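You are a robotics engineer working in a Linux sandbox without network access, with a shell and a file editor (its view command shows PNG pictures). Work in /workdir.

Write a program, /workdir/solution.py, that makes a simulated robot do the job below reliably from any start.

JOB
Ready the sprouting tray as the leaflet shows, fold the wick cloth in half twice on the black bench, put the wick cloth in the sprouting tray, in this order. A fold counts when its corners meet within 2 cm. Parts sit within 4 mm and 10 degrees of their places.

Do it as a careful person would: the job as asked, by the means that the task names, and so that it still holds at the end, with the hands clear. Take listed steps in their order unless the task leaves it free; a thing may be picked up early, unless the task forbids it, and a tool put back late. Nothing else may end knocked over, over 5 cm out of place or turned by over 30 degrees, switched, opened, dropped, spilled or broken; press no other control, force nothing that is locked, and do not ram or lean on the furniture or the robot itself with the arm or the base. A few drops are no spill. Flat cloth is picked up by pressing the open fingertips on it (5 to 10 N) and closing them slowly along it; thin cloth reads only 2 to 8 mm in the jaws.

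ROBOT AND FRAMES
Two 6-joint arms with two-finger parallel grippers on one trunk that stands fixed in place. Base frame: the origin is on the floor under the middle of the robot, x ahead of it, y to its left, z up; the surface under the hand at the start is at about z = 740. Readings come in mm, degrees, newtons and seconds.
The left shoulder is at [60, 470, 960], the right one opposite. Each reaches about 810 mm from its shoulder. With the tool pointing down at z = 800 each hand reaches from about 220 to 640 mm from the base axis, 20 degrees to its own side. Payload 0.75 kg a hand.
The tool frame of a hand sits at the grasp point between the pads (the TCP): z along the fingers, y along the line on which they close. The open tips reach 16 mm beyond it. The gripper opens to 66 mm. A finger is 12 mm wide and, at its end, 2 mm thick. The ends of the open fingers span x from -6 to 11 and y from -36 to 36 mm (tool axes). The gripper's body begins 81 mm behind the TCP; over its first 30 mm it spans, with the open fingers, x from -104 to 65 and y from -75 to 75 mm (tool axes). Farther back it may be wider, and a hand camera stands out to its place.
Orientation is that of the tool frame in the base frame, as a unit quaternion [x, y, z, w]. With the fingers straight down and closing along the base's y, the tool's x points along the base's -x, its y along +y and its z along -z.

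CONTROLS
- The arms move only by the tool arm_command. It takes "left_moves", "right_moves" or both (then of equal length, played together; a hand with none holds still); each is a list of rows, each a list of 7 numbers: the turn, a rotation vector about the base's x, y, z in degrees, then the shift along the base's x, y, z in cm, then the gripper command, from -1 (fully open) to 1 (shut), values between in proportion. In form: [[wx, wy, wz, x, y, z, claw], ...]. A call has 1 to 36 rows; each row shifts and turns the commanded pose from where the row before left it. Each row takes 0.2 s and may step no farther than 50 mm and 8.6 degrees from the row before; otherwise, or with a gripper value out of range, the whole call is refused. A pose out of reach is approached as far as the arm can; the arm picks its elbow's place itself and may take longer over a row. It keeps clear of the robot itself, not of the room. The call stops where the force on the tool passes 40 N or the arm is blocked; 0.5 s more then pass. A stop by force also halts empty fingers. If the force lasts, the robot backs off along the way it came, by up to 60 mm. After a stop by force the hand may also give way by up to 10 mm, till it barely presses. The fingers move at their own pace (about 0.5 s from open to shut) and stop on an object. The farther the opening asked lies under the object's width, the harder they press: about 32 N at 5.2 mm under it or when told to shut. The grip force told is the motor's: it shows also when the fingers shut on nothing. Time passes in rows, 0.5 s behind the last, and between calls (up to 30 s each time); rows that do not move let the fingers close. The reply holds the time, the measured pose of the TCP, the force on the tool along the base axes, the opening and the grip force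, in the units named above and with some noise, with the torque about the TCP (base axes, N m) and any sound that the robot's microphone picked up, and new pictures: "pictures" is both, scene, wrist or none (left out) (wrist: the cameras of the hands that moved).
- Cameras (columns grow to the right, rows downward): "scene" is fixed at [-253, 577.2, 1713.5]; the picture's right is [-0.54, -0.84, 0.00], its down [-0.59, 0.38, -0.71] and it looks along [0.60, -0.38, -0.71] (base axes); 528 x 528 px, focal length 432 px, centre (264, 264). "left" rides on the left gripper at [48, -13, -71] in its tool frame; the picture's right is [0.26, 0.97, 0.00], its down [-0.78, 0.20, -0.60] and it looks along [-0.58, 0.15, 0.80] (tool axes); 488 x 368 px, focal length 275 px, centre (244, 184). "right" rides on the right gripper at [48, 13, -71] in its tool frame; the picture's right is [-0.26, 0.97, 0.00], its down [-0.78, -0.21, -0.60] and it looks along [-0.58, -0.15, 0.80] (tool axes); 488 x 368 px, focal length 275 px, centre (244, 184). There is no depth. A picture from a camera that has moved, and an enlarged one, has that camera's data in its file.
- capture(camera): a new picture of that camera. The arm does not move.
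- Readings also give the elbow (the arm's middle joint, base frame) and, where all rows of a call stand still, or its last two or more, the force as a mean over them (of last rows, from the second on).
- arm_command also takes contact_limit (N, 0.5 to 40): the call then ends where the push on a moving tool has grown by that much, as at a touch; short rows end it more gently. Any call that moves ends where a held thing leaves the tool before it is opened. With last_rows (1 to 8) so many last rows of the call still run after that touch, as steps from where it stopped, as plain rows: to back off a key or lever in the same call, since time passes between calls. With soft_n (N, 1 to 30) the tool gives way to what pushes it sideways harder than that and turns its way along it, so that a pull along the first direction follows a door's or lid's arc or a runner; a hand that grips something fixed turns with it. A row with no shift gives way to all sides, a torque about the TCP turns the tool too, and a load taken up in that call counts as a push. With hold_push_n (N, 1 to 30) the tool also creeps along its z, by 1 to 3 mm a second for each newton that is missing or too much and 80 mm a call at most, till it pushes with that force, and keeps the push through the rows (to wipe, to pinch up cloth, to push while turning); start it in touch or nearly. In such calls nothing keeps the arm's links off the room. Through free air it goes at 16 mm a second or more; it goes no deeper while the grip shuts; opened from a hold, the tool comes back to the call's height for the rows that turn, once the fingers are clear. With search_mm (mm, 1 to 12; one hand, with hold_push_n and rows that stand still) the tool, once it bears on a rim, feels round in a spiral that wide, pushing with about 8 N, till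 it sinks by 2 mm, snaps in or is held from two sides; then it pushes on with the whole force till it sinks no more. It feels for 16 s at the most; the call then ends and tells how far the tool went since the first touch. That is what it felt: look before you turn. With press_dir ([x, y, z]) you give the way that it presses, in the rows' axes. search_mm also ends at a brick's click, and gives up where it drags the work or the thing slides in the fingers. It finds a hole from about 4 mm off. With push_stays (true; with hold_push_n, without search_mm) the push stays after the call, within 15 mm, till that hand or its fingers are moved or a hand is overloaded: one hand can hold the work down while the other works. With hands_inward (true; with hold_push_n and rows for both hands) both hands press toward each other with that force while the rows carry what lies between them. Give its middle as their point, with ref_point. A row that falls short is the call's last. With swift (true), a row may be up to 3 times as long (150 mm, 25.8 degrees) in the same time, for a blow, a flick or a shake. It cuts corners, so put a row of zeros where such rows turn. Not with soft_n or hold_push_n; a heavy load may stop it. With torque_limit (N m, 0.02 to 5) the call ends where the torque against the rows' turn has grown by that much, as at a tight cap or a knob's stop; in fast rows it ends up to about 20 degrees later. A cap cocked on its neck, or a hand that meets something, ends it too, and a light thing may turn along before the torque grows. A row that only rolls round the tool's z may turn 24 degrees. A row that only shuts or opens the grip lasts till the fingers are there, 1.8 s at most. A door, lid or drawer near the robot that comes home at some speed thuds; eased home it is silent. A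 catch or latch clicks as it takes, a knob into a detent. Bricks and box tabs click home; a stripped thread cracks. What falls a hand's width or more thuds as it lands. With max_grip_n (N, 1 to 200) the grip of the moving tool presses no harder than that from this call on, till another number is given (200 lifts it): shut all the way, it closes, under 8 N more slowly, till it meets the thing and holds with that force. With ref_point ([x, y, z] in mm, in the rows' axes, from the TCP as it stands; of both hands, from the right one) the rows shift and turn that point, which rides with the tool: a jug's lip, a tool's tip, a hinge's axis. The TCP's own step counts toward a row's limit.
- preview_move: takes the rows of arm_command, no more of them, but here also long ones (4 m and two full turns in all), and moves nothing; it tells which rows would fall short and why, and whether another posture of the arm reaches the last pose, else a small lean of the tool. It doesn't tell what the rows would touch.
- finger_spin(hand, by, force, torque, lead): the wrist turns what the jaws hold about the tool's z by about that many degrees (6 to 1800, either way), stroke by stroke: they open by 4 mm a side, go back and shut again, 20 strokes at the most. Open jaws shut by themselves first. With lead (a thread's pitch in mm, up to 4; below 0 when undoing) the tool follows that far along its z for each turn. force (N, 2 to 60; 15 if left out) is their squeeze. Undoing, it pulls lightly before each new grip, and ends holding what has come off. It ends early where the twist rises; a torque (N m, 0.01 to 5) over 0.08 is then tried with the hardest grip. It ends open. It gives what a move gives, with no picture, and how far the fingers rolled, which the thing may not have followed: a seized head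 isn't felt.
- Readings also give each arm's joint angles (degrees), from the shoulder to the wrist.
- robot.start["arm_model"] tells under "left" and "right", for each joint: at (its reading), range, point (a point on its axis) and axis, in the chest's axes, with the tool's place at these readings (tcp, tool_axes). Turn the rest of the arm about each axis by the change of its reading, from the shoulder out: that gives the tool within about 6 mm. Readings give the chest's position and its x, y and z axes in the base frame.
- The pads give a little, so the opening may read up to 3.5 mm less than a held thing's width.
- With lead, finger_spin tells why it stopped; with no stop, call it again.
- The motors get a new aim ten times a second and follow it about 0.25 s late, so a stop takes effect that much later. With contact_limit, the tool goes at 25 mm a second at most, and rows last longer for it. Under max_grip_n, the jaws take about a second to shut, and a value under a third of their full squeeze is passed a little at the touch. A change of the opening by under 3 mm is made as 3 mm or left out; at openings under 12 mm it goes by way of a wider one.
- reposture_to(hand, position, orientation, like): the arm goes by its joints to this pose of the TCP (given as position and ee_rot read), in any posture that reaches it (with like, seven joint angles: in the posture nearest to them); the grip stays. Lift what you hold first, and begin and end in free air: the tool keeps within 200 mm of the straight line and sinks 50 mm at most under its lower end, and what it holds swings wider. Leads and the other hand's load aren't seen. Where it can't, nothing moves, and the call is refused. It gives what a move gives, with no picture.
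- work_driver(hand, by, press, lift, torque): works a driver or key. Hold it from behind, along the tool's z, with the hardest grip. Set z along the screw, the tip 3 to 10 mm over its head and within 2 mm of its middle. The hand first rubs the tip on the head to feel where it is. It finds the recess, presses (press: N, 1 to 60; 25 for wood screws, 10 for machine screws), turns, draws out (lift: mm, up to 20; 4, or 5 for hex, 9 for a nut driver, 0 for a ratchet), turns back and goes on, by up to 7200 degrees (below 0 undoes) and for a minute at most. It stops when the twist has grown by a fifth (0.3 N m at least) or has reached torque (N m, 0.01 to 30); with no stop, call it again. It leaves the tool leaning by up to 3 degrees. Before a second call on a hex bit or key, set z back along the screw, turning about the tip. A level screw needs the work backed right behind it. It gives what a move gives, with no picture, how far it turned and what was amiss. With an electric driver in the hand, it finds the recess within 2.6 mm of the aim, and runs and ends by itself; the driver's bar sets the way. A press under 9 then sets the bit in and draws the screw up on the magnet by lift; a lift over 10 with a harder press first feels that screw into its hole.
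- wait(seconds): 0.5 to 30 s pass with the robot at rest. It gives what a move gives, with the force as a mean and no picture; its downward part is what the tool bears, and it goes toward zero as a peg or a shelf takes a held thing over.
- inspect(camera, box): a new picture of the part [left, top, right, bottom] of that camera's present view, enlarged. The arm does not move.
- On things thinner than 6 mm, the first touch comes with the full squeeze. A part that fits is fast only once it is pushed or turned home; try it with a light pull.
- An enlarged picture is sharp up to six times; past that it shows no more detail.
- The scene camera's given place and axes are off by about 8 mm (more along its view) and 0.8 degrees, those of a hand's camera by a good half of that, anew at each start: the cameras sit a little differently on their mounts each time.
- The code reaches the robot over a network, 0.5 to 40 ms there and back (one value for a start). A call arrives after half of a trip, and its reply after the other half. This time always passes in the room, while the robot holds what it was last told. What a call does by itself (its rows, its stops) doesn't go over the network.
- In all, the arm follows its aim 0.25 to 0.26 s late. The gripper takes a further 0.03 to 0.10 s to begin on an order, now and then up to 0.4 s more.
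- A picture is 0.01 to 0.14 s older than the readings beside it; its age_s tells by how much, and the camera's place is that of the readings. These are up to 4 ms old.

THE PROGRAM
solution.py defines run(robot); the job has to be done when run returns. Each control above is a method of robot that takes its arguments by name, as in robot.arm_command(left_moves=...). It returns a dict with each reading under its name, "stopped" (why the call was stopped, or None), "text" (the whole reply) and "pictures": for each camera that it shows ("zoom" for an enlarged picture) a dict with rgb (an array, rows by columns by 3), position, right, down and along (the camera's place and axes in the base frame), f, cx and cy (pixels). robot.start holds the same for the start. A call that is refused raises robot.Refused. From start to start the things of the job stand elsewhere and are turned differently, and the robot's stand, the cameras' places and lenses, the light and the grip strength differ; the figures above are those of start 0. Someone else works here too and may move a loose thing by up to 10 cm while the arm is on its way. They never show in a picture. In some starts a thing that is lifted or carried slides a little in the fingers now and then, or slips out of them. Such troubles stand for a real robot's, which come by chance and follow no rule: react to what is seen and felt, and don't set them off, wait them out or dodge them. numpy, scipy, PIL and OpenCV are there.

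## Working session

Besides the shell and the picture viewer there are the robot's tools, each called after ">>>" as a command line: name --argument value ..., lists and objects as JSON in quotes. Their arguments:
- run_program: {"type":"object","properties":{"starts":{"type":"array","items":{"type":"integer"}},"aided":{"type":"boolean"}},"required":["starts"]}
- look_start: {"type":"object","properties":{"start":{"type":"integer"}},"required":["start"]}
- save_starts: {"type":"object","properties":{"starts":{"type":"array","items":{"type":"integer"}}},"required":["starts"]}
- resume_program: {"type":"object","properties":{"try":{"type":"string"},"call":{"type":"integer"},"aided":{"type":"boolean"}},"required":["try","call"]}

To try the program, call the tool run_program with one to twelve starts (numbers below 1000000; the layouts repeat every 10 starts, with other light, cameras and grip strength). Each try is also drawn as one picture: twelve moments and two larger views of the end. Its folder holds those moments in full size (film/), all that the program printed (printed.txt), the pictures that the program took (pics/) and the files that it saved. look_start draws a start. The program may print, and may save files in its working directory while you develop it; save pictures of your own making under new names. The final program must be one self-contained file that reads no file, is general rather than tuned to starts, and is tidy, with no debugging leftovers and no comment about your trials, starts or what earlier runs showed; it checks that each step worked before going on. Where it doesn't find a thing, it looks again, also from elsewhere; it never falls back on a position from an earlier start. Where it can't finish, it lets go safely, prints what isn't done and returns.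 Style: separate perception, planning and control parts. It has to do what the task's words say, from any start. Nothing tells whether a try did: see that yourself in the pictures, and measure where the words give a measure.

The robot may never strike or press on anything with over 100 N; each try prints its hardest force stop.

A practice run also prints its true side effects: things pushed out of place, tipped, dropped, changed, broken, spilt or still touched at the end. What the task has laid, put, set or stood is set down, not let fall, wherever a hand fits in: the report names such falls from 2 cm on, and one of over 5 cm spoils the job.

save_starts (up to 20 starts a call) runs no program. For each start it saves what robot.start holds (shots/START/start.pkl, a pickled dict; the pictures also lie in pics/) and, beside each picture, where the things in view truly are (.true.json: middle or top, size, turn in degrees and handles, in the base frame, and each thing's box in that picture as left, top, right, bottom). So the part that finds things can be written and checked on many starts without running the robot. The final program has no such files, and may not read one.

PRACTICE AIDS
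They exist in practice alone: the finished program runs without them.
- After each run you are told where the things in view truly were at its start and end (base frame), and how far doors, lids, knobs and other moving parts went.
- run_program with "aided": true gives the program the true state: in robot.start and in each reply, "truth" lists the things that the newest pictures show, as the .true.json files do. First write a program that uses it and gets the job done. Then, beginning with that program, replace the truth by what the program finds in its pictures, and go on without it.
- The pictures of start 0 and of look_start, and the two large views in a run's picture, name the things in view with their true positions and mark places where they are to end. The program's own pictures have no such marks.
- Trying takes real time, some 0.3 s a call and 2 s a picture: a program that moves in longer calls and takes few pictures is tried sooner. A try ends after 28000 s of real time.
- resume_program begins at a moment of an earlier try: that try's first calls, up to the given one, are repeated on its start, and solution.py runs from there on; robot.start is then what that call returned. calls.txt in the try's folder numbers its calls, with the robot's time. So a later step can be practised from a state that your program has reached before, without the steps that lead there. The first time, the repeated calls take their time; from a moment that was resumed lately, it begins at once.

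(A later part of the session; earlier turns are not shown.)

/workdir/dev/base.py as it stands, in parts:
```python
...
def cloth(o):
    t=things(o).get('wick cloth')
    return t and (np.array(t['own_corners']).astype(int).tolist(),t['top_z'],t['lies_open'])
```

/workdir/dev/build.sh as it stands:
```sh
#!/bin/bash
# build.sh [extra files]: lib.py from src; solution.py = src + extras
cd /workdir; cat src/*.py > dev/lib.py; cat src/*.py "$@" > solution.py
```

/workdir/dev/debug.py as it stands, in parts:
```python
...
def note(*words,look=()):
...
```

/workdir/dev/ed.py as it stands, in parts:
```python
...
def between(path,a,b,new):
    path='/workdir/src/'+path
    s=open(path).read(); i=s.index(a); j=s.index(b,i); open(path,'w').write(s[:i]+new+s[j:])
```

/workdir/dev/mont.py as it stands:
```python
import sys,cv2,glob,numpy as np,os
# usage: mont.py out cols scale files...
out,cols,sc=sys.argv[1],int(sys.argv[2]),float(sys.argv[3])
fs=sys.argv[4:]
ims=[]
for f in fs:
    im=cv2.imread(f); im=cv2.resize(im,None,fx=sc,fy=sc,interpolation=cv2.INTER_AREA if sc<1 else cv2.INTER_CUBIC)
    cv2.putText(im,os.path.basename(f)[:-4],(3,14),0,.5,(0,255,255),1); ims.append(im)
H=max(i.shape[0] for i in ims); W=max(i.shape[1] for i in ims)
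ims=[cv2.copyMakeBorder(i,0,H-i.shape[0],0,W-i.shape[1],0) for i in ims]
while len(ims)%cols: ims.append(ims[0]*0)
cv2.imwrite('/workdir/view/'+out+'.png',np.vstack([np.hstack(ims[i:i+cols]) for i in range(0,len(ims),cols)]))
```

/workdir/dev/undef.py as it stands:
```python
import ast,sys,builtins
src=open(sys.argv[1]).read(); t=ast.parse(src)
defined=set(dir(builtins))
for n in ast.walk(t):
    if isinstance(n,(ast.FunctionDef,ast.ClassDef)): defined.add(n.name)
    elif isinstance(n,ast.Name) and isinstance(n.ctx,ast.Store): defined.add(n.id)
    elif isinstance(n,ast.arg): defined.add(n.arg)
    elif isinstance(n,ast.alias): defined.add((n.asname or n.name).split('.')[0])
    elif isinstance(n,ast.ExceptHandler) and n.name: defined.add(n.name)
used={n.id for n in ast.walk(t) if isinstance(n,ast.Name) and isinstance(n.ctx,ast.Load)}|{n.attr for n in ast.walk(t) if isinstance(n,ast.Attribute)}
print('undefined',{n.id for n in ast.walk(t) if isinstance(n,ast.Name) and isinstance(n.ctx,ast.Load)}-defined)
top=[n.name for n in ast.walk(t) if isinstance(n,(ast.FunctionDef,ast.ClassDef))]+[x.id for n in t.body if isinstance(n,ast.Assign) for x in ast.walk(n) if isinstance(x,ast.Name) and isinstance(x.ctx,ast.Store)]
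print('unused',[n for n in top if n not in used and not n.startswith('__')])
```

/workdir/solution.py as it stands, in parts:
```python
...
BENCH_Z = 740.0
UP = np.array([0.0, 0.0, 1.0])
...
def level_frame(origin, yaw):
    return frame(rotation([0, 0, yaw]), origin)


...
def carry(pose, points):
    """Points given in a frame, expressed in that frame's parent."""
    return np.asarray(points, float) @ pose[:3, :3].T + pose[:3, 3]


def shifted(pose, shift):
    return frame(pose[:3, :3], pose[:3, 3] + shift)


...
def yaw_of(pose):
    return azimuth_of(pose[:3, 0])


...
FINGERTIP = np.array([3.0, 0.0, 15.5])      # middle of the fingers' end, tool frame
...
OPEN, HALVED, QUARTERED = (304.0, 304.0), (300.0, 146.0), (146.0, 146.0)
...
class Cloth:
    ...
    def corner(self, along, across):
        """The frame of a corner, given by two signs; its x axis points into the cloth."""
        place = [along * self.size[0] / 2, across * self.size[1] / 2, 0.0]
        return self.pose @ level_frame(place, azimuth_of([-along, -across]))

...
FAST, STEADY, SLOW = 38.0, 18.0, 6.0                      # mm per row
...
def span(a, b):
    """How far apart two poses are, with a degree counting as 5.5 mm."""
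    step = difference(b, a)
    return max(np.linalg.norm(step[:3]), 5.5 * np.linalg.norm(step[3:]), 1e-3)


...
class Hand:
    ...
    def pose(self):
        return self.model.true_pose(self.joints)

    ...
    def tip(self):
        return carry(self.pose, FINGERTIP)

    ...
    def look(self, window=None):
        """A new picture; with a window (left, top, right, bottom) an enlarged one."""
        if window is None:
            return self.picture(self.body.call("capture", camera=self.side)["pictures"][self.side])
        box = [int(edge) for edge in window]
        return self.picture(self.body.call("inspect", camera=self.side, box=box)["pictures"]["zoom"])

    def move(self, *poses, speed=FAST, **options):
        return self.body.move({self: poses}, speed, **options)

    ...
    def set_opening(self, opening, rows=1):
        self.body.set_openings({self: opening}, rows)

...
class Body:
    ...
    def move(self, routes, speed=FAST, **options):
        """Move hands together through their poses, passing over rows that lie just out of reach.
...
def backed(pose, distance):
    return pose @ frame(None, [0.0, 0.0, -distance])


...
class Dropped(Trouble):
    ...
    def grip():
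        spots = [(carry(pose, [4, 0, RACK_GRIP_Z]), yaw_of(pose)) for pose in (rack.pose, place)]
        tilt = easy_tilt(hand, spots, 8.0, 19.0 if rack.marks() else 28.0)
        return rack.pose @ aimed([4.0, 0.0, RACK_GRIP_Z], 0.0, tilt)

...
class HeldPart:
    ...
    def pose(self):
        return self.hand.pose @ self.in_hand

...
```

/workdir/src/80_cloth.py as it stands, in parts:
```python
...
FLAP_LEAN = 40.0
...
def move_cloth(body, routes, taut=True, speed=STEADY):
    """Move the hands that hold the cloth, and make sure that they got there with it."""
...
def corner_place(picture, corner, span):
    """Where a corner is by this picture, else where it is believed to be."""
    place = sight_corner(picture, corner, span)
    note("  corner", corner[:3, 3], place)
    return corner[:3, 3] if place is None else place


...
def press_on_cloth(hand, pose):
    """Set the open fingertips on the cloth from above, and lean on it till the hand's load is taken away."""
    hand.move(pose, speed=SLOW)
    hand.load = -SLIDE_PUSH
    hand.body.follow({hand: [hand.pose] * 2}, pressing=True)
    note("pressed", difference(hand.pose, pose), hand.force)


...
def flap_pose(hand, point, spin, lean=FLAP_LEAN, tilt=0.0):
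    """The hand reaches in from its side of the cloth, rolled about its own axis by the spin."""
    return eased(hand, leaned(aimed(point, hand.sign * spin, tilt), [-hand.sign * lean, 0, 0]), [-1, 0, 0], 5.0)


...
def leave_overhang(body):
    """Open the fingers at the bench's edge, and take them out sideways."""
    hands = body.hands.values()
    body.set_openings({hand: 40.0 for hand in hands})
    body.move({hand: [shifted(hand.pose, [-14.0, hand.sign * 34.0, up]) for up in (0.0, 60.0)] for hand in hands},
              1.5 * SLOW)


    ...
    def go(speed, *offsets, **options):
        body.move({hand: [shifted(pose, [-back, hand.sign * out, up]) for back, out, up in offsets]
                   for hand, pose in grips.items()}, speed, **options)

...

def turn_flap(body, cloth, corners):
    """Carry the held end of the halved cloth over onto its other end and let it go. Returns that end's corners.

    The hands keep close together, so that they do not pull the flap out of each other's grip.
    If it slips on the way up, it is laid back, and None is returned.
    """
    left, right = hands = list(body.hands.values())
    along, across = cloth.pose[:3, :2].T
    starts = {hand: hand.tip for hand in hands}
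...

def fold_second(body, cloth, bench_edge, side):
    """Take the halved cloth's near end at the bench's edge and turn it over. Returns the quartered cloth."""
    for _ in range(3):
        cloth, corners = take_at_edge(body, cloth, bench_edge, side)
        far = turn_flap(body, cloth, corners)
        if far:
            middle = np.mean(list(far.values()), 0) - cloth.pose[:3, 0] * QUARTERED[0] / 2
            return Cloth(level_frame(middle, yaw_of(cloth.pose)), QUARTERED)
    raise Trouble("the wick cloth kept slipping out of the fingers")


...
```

View /workdir/view/a.png

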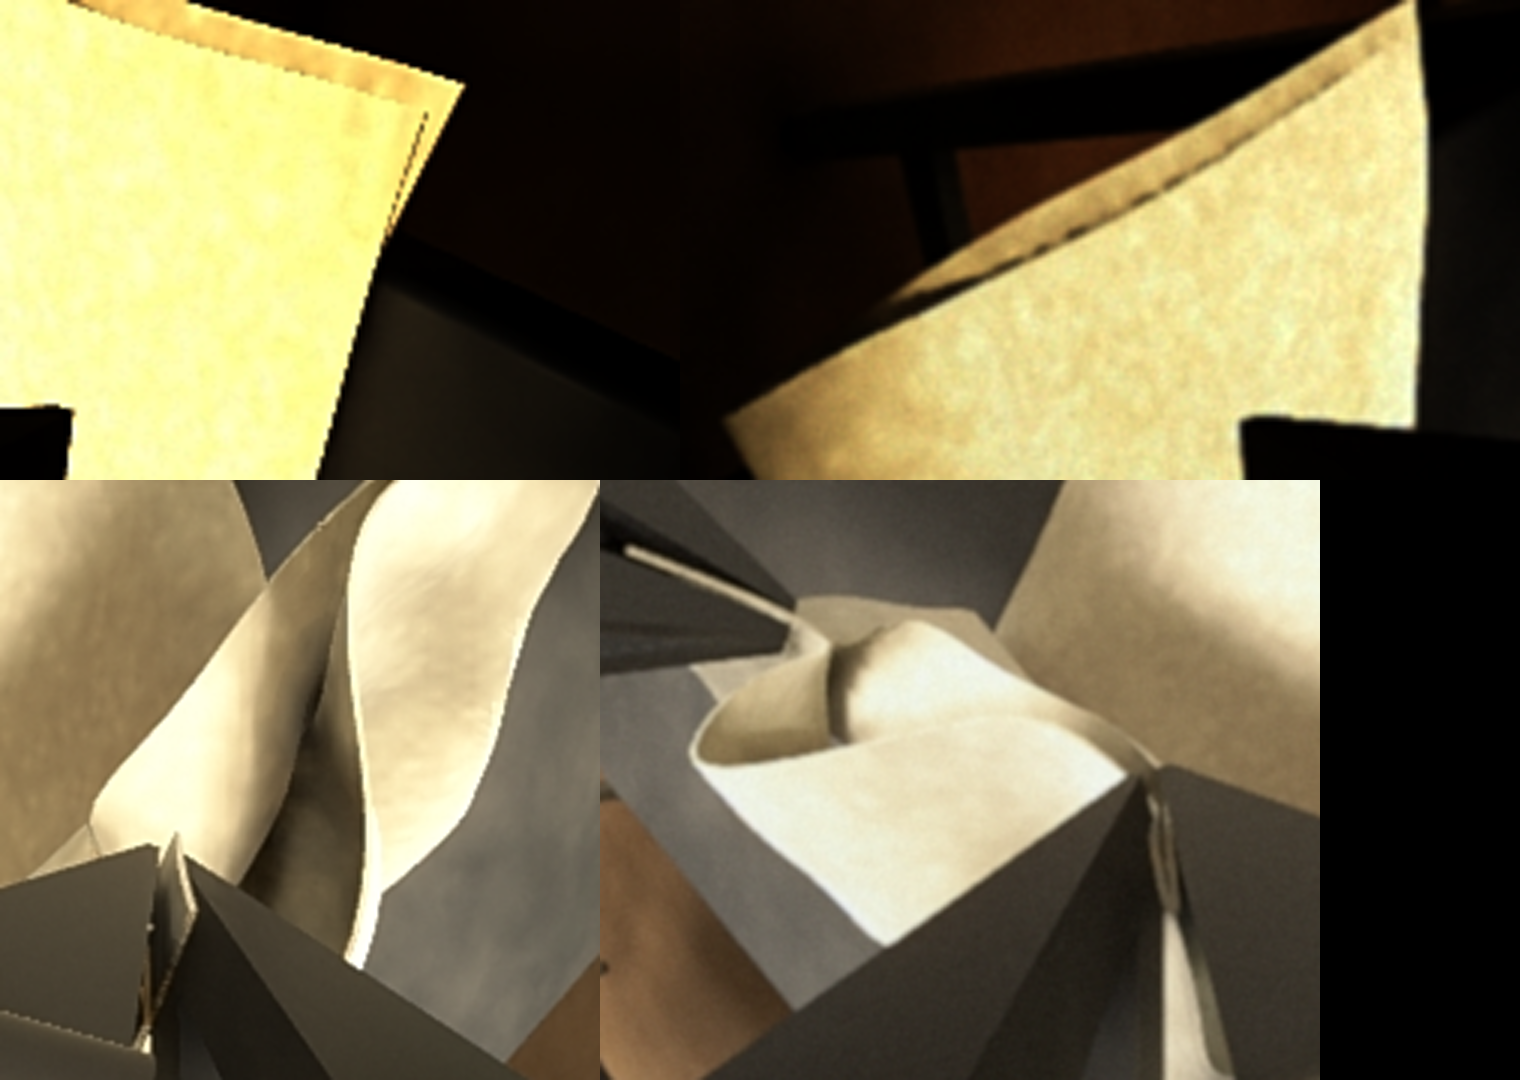

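```bash
cd /workdir && ls -d runs/1[0-3]* | tr '\n' ' '; for d in runs/1*_start39 runs/1*_start30 runs/1*_start31; do echo; echo $d; ls $d/pics | grep png | tail -18 | tr '\n' ' '; done
```

```text
runs/100_start1 runs/101_start2 runs/102_start2 runs/103_start2 runs/104_start14 runs/105_start15 runs/106_start26 runs/107_start18 runs/108_start18 runs/109_start18 runs/110_start18 runs/111_start18 runs/112_start18 runs/113_start18 runs/114_start18 runs/115_start18 runs/116_start39 runs/117_start30 runs/117_start31 runs/118_start18 runs/119_start18 runs/120_start18 runs/121_start18 runs/122_start18 runs/123_start18 runs/124_start18 runs/125_start18 runs/126_start18 runs/127_start18 runs/128_start18 runs/129_start18 runs/130_start32 
runs/116_start39
207_right.png 226_right.png 232_left.png 233_right.png 243_right.png 248_left.png 249_right.png 260_left.png 261_right.png 268_right.png 269_scene.png 271_right.png 282_scene.png 287_right.png 288_scene.png 291_left.png 293_left.png 303_left.png 
runs/117_start30
216_right.png 236_right.png 241_left.png 242_right.png 253_right.png 259_left.png 260_right.png 274_left.png 275_right.png 281_right.png 282_scene.png 284_right.png 295_scene.png 300_right.png 301_scene.png 304_left.png 306_left.png 315_left.png 
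runs/117_start31
197_right.png 217_right.png 223_left.png 224_right.png 234_right.png 239_left.png 240_right.png 253_left.png 254_right.png 261_right.png 262_scene.png 264_right.png 275_scene.png 280_right.png 281_scene.png 284_left.png 286_left.png 296_left.png 
```

```bash
cd /workdir && python3 dev/mont.py a 4 0.9 runs/130_start32/pics/{245_left,246_right,253_right,272_right}.png runs/116_start39/pics/{260_left,261_right,268_right,287_right}.png runs/117_start30/pics/{274_left,275_right,281_right,300_right}.png runs/117_start31/pics/{253_left,254_right,261_right,280_right}.png
```

```text
(no output)
```

View /workdir/view/a.png

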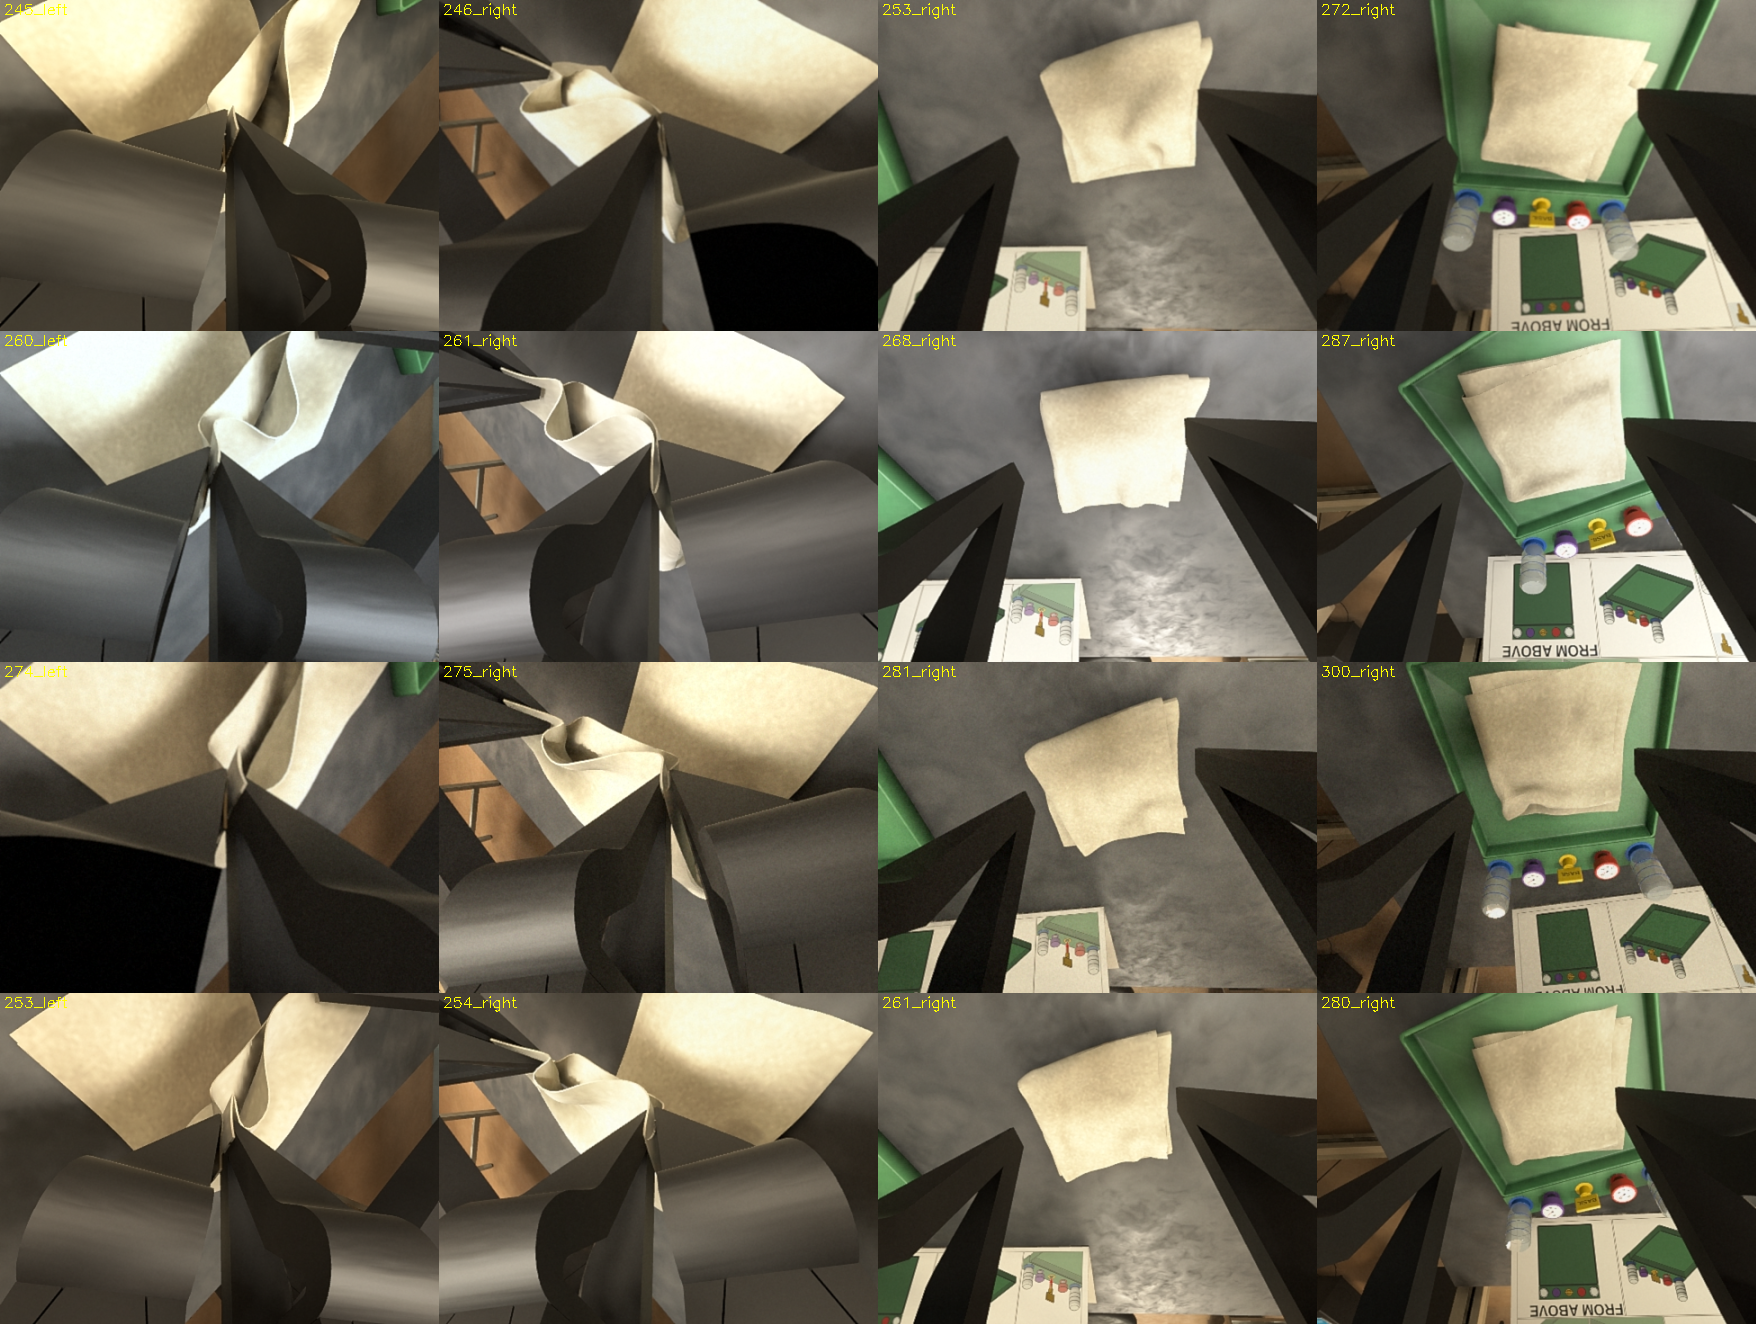

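```bash
cd /workdir; tail -25 runs/095_start9/solution.py; grep "==" runs/095_start9/notes.txt; ls runs/095_start9 runs/107_start18; cat src/60_plan.py; cat dev/ed.py; cat dev/land.py
```

```text
            now=robot.start
            first,base,saved=pickle.load(open('/workdir/runs/%s/ck_%s.pkl'%RESUME,'rb'))
            robot.start=first; job=Job(robot); _restore(job,saved,set()); STATE['base']=base
            LOG[0]=('start',{},first)
            if globals().get('ADHOC'):
                for h in job.body.hands.values(): h.strain=np.zeros(6); h.slack=np.zeros(6); h.sag=np.zeros(6); h.read(now); h.aperture=SHUT if h.opening<8 else h.opening
            if job.watch is None and job.bench_edge: job.watch=Watch(job.body,job.tray)
        else: job=Job(robot); first=robot.start
        steps=dict(zip('survey fetch feeder1 feeder2 red purple stake park first second put return'.split(),[s for _,s in job.steps()]))
        for name in PLAN or list(steps):
            note('==',name)
            steps[name]() if name in steps else globals()[name](job)
            note('film'); pickle.dump((first,len(LOG)-1+STATE.get('base',0),_flat(job,{})),open('ck_%s.pkl'%name,'wb'))
            note('== done',name,{h.side:h.model.errors for h in job.body.hands.values()} if name=='survey' else '')
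        if not PLAN: job.clear_hands()
    except Exception: print(traceback.format_exc()[-900:])
    finally: pickle.dump(LOG,open('log.pkl','wb'))

import os
def queued():
    n=int(max(os.listdir('/workdir/runs'))[:3]); return QUEUE[max(0,min(len(QUEUE)-1,n-Q0))]
import os
def queued():
    n=int(max(os.listdir('/workdir/runs'))[:3]); return QUEUE[max(0,min(len(QUEUE)-1,n-Q0))]
RESUME=None; PLAN=['survey','fetch','park','first','second','put']; FILM=True
[0 0s] == survey
[20 23s] == done survey {'left': array([-0. , -0.6,  0.2,  1.3, -1.6,  3.6,  0.5,  0.2]), 'right': array([-0.1, -0. ,  0.1, -3.7, -0.8, -1.3,  0. ,  0. ])}
[20 23s] == fetch
[38 52s] == done fetch 
[38 52s] == park
[57 82s] == done park 
[57 82s] == first
[83 135s] == done first 
[83 135s] == second
[123 180s] == done second 
[123 180s] == put
[145 222s] == done put 
runs/095_start9:
calls.txt
ck_fetch.pkl
ck_first.pkl
ck_park.pkl
ck_put.pkl
ck_second.pkl
ck_survey.pkl
film
film.png
log.pkl
notes.txt
pics
printed.txt
solution.py

runs/107_start18:
calls.txt
ck_feeder1.pkl
ck_feeder2.pkl
ck_fetch.pkl
ck_first.pkl
ck_park.pkl
ck_purple.pkl
ck_put.pkl
ck_red.pkl
ck_return.pkl
ck_second.pkl
ck_stake.pkl
ck_survey.pkl
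film
film.png
log.pkl
notes.txt
pics
printed.txt
solution.py
# ============================================================================
# Planning: poses for looking, gripping and travelling
# ============================================================================

TRAVEL_Z = 930.0        # the fingertips clear everything but the leaflet at this height


class OutOfReach(Trouble):
    """A thing stands where the hand cannot get at it."""


def bearing(hand, point):
    return azimuth_of(np.asarray(point) - hand.model.shoulder)


def aimed(point, azimuth, tilt, offset=FINGERTIP):
    """The tool pose that puts a point of the tool frame on a point of the room."""
    return tool_pose(point, azimuth, tilt) @ frame(None, -np.asarray(offset, float))


def easy_tilt(hand, places, least, most, offset=FINGERTIP):
    """The least tilt with which the hand reaches each (point, azimuth) with a well bent elbow."""
    for tilt in np.arange(least, most + 0.1):
        spare = min(hand.model.spare_reach(aimed(point, azimuth, tilt, offset)) for point, azimuth in places)
        if spare > 60.0:
            break
    if spare < 5.0:
        raise OutOfReach(f"the {hand.side} hand cannot reach {np.round(places[0][0])}")
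    return tilt


def view_pose(hand, point, azimuth, tilt, offset):
    """A pose from which the camera sees the point at the given place of the tool frame."""
    for _ in range(12):
        pose = aimed(point, azimuth, tilt, offset)
        if hand.model.spare_reach(pose) > 10.0:
            break
        tilt, offset = min(tilt + 3.0, 40.0), np.add(offset, [-4.0, 0.0, 4.0])
    return pose


def within_reach(hand, pose):
    """The pose, drawn toward the shoulder as far as is needed."""
    missing = 8.0 - hand.model.spare_reach(pose)
    return shifted(pose, -heading(bearing(hand, pose[:3, 3])) * 1.1 * max(missing, 0.0))


def leaned(pose, vector):
    return turned(pose, vector, carry(pose, FINGERTIP))


def eased(hand, pose, toward, spare=15.0):
    """The pose, with the wrist swung about the fingertips toward a direction as far as is needed to reach it."""
    for angle in range(60):
        trial = leaned(pose, np.cross(UP, unit(toward)) * angle)
        if hand.model.spare_reach(trial) > spare:
            break
    return trial


def raised(hand, pose, z):
    """The pose with the fingertips at least that high."""
    return within_reach(hand, shifted(pose, UP * max(0.0, z - carry(pose, FINGERTIP)[2])))


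def backed(pose, distance):
    return pose @ frame(None, [0.0, 0.0, -distance])


def twist(pose, about):
    """The azimuth of the pose once it is set upright, within half a turn of a given one."""
    x, _, z = pose[:3, :3].T
    return about + wrap(azimuth_of(z * x[2] / (z[2] - 1.0) - x) - about)


def over(hand, pose, z=TRAVEL_Z):
    """A route to the pose that crosses the bench at that height, and turns the wrist the way that it can go."""
    start, end = raised(hand, hand.pose, z), raised(hand, pose, z)
    middle = nudged(start, difference(end, start) / 2)
    first, last = twist(start, hand.model.winding(hand.joints)), twist(end, bearing(hand, end[:3, 3]))
    if abs(last - first) > 120.0:
        middle = within_reach(hand, tool_pose(middle[:3, 3], (first + last) / 2, 0.0))
    return [start, middle, end, pose]


def rest_pose(hand):
    return tool_pose(hand.model.shoulder + [330.0, -70.0 * hand.sign, 40.0], -10.0 * hand.sign, 0.0)


def sub(path, old, new):
    path='/workdir/src/'+path if '/' not in path else path
    s=open(path).read(); assert s.count(old)==1,(path,old[:60],s.count(old)); open(path,'w').write(s.replace(old,new))
def between(path,a,b,new):
    path='/workdir/src/'+path
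    s=open(path).read(); i=s.index(a); j=s.index(b,i); open(path,'w').write(s[:i]+new+s[j:])
import re,sys,glob,os,numpy as np
np.set_printoptions(precision=0,suppress=True,linewidth=200)
for d in sorted(glob.glob('/workdir/runs/*')):
    if int(os.path.basename(d)[:3])<int(sys.argv[1]) or not os.path.exists(d+'/notes.txt'): continue
    L=open(d+'/notes.txt').read().split('\n')
    if not any('] landed' in l for l in L): continue
    src=open(d+'/solution.py').read()
    print(os.path.basename(d), re.findall(r'beyond, aside = (.*)',src))
    on=False
    for l in L:
        m=re.search(r'TRUE (\S+) top',l)
        if m: last=np.array(eval(m.group(1)),float)
        if '== second' in l: on=True
        if '== done second' in l: on=False
        if not on: continue
        if 'overhang left' in l: print('   ',l[l.index('overhang'):], 'true near',last[0],last[3], 'far', last[1],last[2])
        if re.search(r'\]   corner|\] closed',l): print('   ',l[l.index(']')+1:][:110].replace('array',''), last[0],last[3],last[1],last[2])
        m=re.search(r'\] (landed|opened|backed) (.*)',l)
        if m:
            b=(last[1]+last[2])/2; b[2]=740
            print('    %-7s c0-base %s c3-base %s  c1-c2 %s'%(m.group(1),last[0]-b,last[3]-b,(last[1]-last[2])[:2]), m.group(2).replace('array','')[:64] if m.group(1)=='landed' else '')
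```

```bash
cd /workdir/dev && cp ../src/80_cloth.py 80_cloth_v2.bak && python3 - <<'E'
from ed import *
between('80_cloth.py','def turn_flap(','def fold_second(','''FLAP = dict(slack=(-8.0, 8.0), aside=(1.0, 6.0), beyond=(0.0, 0.0), height=12.0, pin=40.0, spin=153.0, lean=46.0)


def release_corner(hand):
    """Open the fingers a little, and draw them out from under the corner that they held."""
    hand.set_opening(12.0)
    hand.move(backed(hand.pose, 14.0), shifted(backed(hand.pose, 30.0), [0, hand.sign * 12.0, 0]), speed=SLOW,
              opening=24.0)


def release_flap(body):
    """The right hand lets go first, so that the flap lies flat, and then holds it down while the left one lets go."""
    left, right = hands = list(body.hands.values())
    release_corner(right)
    note("right off", *(hand.tip for hand in hands), look=hands)
    if FLAP["pin"]:
        pin = shifted(right.pose, np.r_[left.tip[:2] + [-10.0, -FLAP["pin"]], BENCH_Z + 4.0] - right.tip)
        right.move(shifted(right.pose, UP * 15), shifted(pin, UP * 32), opening=8.0)
        press_on_cloth(right, pin)
        note("pinned", *(hand.tip for hand in hands), look=hands)
    release_corner(left)
    note("backed", *(hand.tip for hand in hands), look=hands)
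    right.load = 0.0
    body.move({hand: [shifted(hand.pose, UP * 25)] for hand in hands}, SLOW)
    body.move({hand: [shifted(hand.pose, [-15, 0, 50]), shifted(hand.pose, [-70, hand.sign * 90, 100])]
               for hand in hands})


def turn_flap(body, cloth, corners):
    """Carry the held end of the halved cloth over onto its other end and let it go. Returns that end's corners.

    The hands keep close together, so that they do not pull the flap out of each other's grip.
    If it slips on the way up, it is laid back, and None is returned.
    """
    left, right = hands = list(body.hands.values())
    along, across = cloth.pose[:3, :2].T
    starts = {hand: hand.tip for hand in hands}
    far = {hand: np.r_[corners[hand][0] + HALVED[0] - 4.0, cloth.corner(1, hand.sign)[1:3, 3]] for hand in hands}
    beyond, aside, inward = (dict(zip(hands, FLAP[key])) for key in ("beyond", "aside", "slack"))

    def swung(hand, angle):
        forward = (far[hand] + corners[hand] - 2 * starts[hand]) @ along + beyond[hand]
        travel = forward * along + (far[hand] - corners[hand]) @ across * across
        travel[2] = BENCH_Z + FLAP["height"] - starts[hand][2]
        slack = (np.interp(angle, (0, 30, 130, 165), (0, inward[hand], inward[hand], aside[hand])) * across
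                 + np.interp(angle, (2, 20, 120), (0, 12, 0)) * along)
        point = starts[hand] + slack + travel * (1 - np.cos(np.radians(angle))) / 2
        spin = np.interp(angle, (0, 90, 130, 160, 180), (0, 85, 138, FLAP["spin"] - 3, FLAP["spin"]))
        lean = np.interp(angle, (0, 60, 95, 130, 180), (FLAP_LEAN, 62, 62, FLAP_LEAN, FLAP["lean"]))
        return flap_pose(hand, point + UP * 110 * np.sin(np.radians(angle)), spin, lean)

    rising = {hand: [swung(hand, angle) for angle in (2, *range(15, 130, 15), 130)] for hand in hands}
    try:
        move_cloth(body, rising)
    except Dropped:
        reached = int(np.argmin([span(left.pose, pose) for pose in rising[left]]))
        body.move({hand: poses[reached::-1] for hand, poses in rising.items()}, STEADY, pressing=True)
        leave_overhang(body)
        return None
    for hand in hands:
        picture = hand.look()
        picture.hidden[:] = 0       # the corner lies close beside the shut fingers
        far[hand] = corner_place(picture, level_frame(far[hand], yaw_of(cloth.corner(1, hand.sign))), 32.0)
    try:
        move_cloth(body, {hand: [swung(hand, angle) for angle in (145, 162, 171, 180)] for hand in hands})
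    except Dropped:
        body.move({hand: [swung(hand, 180)] for hand in hands}, STEADY, pressing=True)
    note("landed", *((hand.tip, carry(swung(hand, 180), FINGERTIP)) for hand in hands), look=hands)
    release_flap(body)
    return far


''')
E
cat > cfg.py <<'E'
RESUME=None; PLAN=['survey','fetch','park','first','second','put']; FILM=False
E
cd .. && dev/build.sh dev/debug.py dev/cfg.py && python3 dev/undef.py solution.py; grep -n "look=" src/80_cloth.py | cut -c1-90
```

```text
undefined {'Q0', 'QUEUE'}
unused ['run', 'truth', 'run', 'queued']
306:    note("at", *(difference(hand.pose, pose)[:3] for hand, pose in grips.items()), loo
309:    note("half", *(difference(hand.pose, pose)[:3] for hand, pose in grips.items()), l
313:    note("in", *(difference(hand.pose, pose)[:3] for hand, pose in grips.items()), loo
315:    note("closed", *((hand.tip, hand.opening) for hand, pose in grips.items()), look=g
373:    note("right off", *(hand.tip for hand in hands), look=hands)
378:        note("pinned", *(hand.tip for hand in hands), look=hands)
380:    note("backed", *(hand.tip for hand in hands), look=hands)
426:    note("landed", *((hand.tip, carry(swung(hand, 180), FINGERTIP)) for hand in hands)
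485:        note("gate", hand.tip, hand.opening, look=[hand])
507:            note("held", hand.tip, look=[hand])
```

>>> run_program --starts '[32]' --aided true

```text
start 32: the program ran to its end; ended at 238 s after 149 calls; force stops 0; side effects: none; picture: runs/131_start32/film.png
truly, at the start (base frame, mm): sprouting tray middle [506.0, -405.0, 753.0], turned -101.0 degrees; drip feeder middle [607.0, 220.0, 789.0], turned -91.0 degrees; dial thermometer middle [415.0, 224.0, 769.0], turned -91.0 degrees; name stake middle [511.0, 222.0, 774.0], turned -91.0 degrees; moisture meter middle [463.0, 223.0, 769.0], turned -91.0 degrees; drip feeder middle [559.0, 221.0, 789.0], turned -91.0 degrees; wick cloth middle [486.0, -56.0, 740.0], its own corners [[325.0, 97.0, 741.0], [333.0, -206.0, 741.0], [637.0, -203.0, 741.0], [629.0, 99.0, 741.0]], 100% lying open; black bench top [615.0, -95.0, 740.0], turned -90.0 degrees; sprouting tray top [485.0, -401.0, 744.0], turned -101.0 degrees; leaflet middle [778.0, -296.0, 873.0], turned -90.0 degrees; socket block middle [511.0, 222.0, 753.0], turned -91.0 degrees
truly, at the end (base frame, mm): sprouting tray middle [506.0, -405.0, 753.0], turned -101.0 degrees; drip feeder middle [615.0, 322.0, 789.0], turned -89.0 degrees; dial thermometer middle [423.0, 318.0, 769.0], turned -89.0 degrees; drip feeder middle [567.0, 321.0, 789.0], turned -89.0 degrees; wick cloth middle [479.0, -406.0, 748.0], its own corners [[400.0, -340.0, 754.0], [424.0, -324.0, 745.0], [423.0, -322.0, 746.0], [415.0, -333.0, 747.0]], 27% lying open; black bench top [615.0, -95.0, 740.0], turned -90.0 degrees; sprouting tray top [485.0, -401.0, 744.0], turned -101.0 degrees; socket block middle [519.0, 320.0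, 753.0], turned -89.0 degrees; leaflet middle [778.0, -296.0, 873.0], turned -90.0 degrees
```

```bash
cd /workdir; sed -n '/== second/,$p' runs/131_start32/notes.txt | cut -c1-190 | sed 's/array//g'; ls runs/131_start32/pics | grep png | tail -32 | tr '\n' ' '
```

```text
[78 135s] == second
[80 142s]    TRUE [[242,64,737],[543,37,741],[548,36,741],[248,63,740]] top 755 open 0.52 spread 307
[80 142s] folded [397.4 -20.4 741.5] -6.68 1.00
[80 142s]   far end -1.00
[80 142s] by length 14.09
[82 148s]   touch (np.float64(0.1865628630679339), np.float64(19.2)) (np.float64(0.11770038515817305), np.float64(16.9))
[83 149s]   touch (np.float64(0.19519171184481365), np.float64(7.0)) (np.float64(0.1246736450826802), np.float64(7.7))
[85 151s]   overhang left [245.4  60.7 741.5] 269.00 [287.   58.5 741.5] 23.64
[86 151s]   overhang right [247.1 -88.2 741.5] 268.00 [286.  -82.2 741.5] 20.86
[87 151s]    text: left hand would fall short: row 1 (row 1: the arm would meet the robot's body; short by 22.0 mm and 1.0 degrees; no clear posture reaches the last pose from her
[88 151s]    text: left hand would fall short: row 1 (row 1: the arm would meet the robot's body; short by 17.0 mm and 1.0 degrees; no clear posture reaches the last pose from her
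[89 151s]    text: left hand would fall short: row 1 (row 1: the arm would meet the robot's body; short by 11.0 mm and 1.0 degrees; no clear posture reaches the last pose from her
[90 151s]   lean 42.00 -6.00
[91 151s]    text: right hand would fall short: row 1 (row 1: the arm would meet the robot's body; short by 9.0 mm and 0.0 degrees; no clear posture reaches the last pose from her
[92 151s]   lean 42.00 0.00
[95 157s]    TRUE [[241,64,737],[543,37,741],[548,36,741],[248,63,740]] top 755 open 0.52 spread 308
[96 157s] at [-10.5  -0.7  -0.3] [-7.3 -1.3 -1.6]
[98 158s]    TRUE [[242,60,752],[543,37,741],[549,36,741],[249,61,752]] top 755 open 0.51 spread 308
[99 158s] half [-9.3  7.5  0.1] [ -5.4 -10.8  -0.4]
[101 160s]    TRUE [[244,58,756],[543,37,741],[549,36,741],[250,59,756]] top 756 open 0.51 spread 306
[102 160s] in [-3.8  3.8  0.4] [-3.4 -3.9 -0.4]
[104 161s]    TRUE [[244,55,759],[541,38,741],[547,36,741],[251,54,761]] top 761 open 0.50 spread 304
[105 161s] closed (([252.4,  36.7, 742.9]), 1.6) (([255.1, -63.7, 745.3]), 1.9)
[107 172s] moved [-3.4 -4.3 -6.1  2.6  0.3 -1. ] [-4.3  5.2 -5.5 -2.4  0.8  0.8]
[108 172s]    TRUE [[478,16,849],[536,41,741],[542,40,741],[470,26,845]] top 849 open 0.27 spread 73
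[108 172s]   corner [541.4  34.8 741.5] [543.9  38.8 741.5]
[109 172s]    TRUE [[478,16,848],[536,41,741],[542,40,741],[470,26,845]] top 849 open 0.27 spread 73
[109 172s]   corner [ 543.1 -110.2  741.5] [ 548.4 -115.4  741.5]
[110 175s] moved [-3.7 -9.2  0.3  2.   0.7 -0.8] [-5.3 11.3 -0.7 -1.7  0.7  0.8]
[111 175s]    TRUE [[533,23,770],[540,37,741],[546,36,741],[519,31,765]] top 770 open 0.25 spread 27
[112 175s] landed (([528.1,  11.2, 751.8]), ([532.1,  20.1, 752. ])) (([540.1, -78.7, 750.9]), ([545.7, -89.7, 752. ]))
[115 178s]    TRUE [[534,23,770],[540,38,741],[546,37,742],[520,31,766]] top 770 open 0.25 spread 27
[116 178s]    TRUE [[534,23,770],[540,38,741],[546,37,742],[520,31,765]] top 770 open 0.25 spread 27
[116 178s] right off [529.   11.1 751.8] [ 542.  -118.3  760. ]
[119 183s] pressed [ 1.7 -1.8  2.2 -1.1 -2.   1.3] [ 7.2  7.8 11. ]
[120 183s]    TRUE [[534,23,770],[541,37,741],[547,36,742],[520,31,766]] top 770 open 0.25 spread 27
[121 183s] pinned [529.8  11.4 752. ] [520.8 -30.9 746.1]
[124 186s]    TRUE [[538,33,771],[539,36,741],[545,36,742],[524,38,762]] top 771 open 0.25 spread 21
[125 186s] backed [531.   45.8 761.7] [520.7 -31.1 746. ]
[127 191s] == done second 
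[127 191s] == put
[129 197s]    TRUE [[547,40,761],[540,34,741],[545,34,742],[548,34,750]] top 765 open 0.26 spread 9
[129 197s] folded [484.9 -38.3 741.5] -0.87 0.97
[130 197s] new green 0.00
[130 197s] laid [-71.9 359.4] 10.54
[132 201s] in place 0.71
[132 201s]   fold [413.7 -43.2 741.5]
[134 204s] down [1.6 0.2 0.8]
[136 212s] pinched (([ 1.4, -1. , -1.8]), 6.7)
[137 212s]    TRUE [[528,45,754],[527,34,741],[533,34,742],[534,38,744]] top 770 open 0.24 spread 12
[137 212s] held [415.  -44.  741.7]
[141 227s] moved [-2.8  0.4  0.1  0.1  4.1 -0.2]
[142 227s]    TRUE [[401,-190,752],[415,-175,741],[413,-171,741],[411,-180,744]] top 823 open 0.21 spread 22
[142 227s] gate [ 517.  -243.3  802.4] 2.30
[143 227s] new green 0.00
[144 232s] moved [ 2.6  6.6  8.5  0.4 -1.1  0.5]
[144 232s] drawn [ 479.3 -457.7  759.4] 2.30
[148 238s]    TRUE [[400,-340,754],[424,-324,745],[423,-322,746],[415,-333,747]] top 773 open 0.27 spread 29
[148 238s] folded [ 490.9 -409.   741.5] 84.98 0.78
[149 238s] new green 0.00
[149 238s] laid [ 7.3 -2.8] 96.39
[149 238s] == done put 
073_right.png 075_left.png 076_right.png 099_right.png 105_left.png 106_right.png 115_left.png 116_right.png 118_left.png 119_right.png 122_left.png 123_right.png 125_left.png 126_right.png 130_left.png 131_right.png 133_left.png 134_right.png 138_left.png 139_right.png 143_left.png 144_right.png 147_left.png 148_right.png 153_right.png 154_scene.png 156_right.png 162_right.png 168_right.png 169_scene.png 174_right.png 175_scene.png 
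```

```bash
cd /workdir && python3 dev/mont.py a 4 0.9 runs/131_start32/pics/{130_left,131_right,133_left,134_right,138_left,139_right,143_left,144_right,147_left,148_right,153_right,156_right,162_right,168_right,174_right}.png
```

```text
(no output)
```

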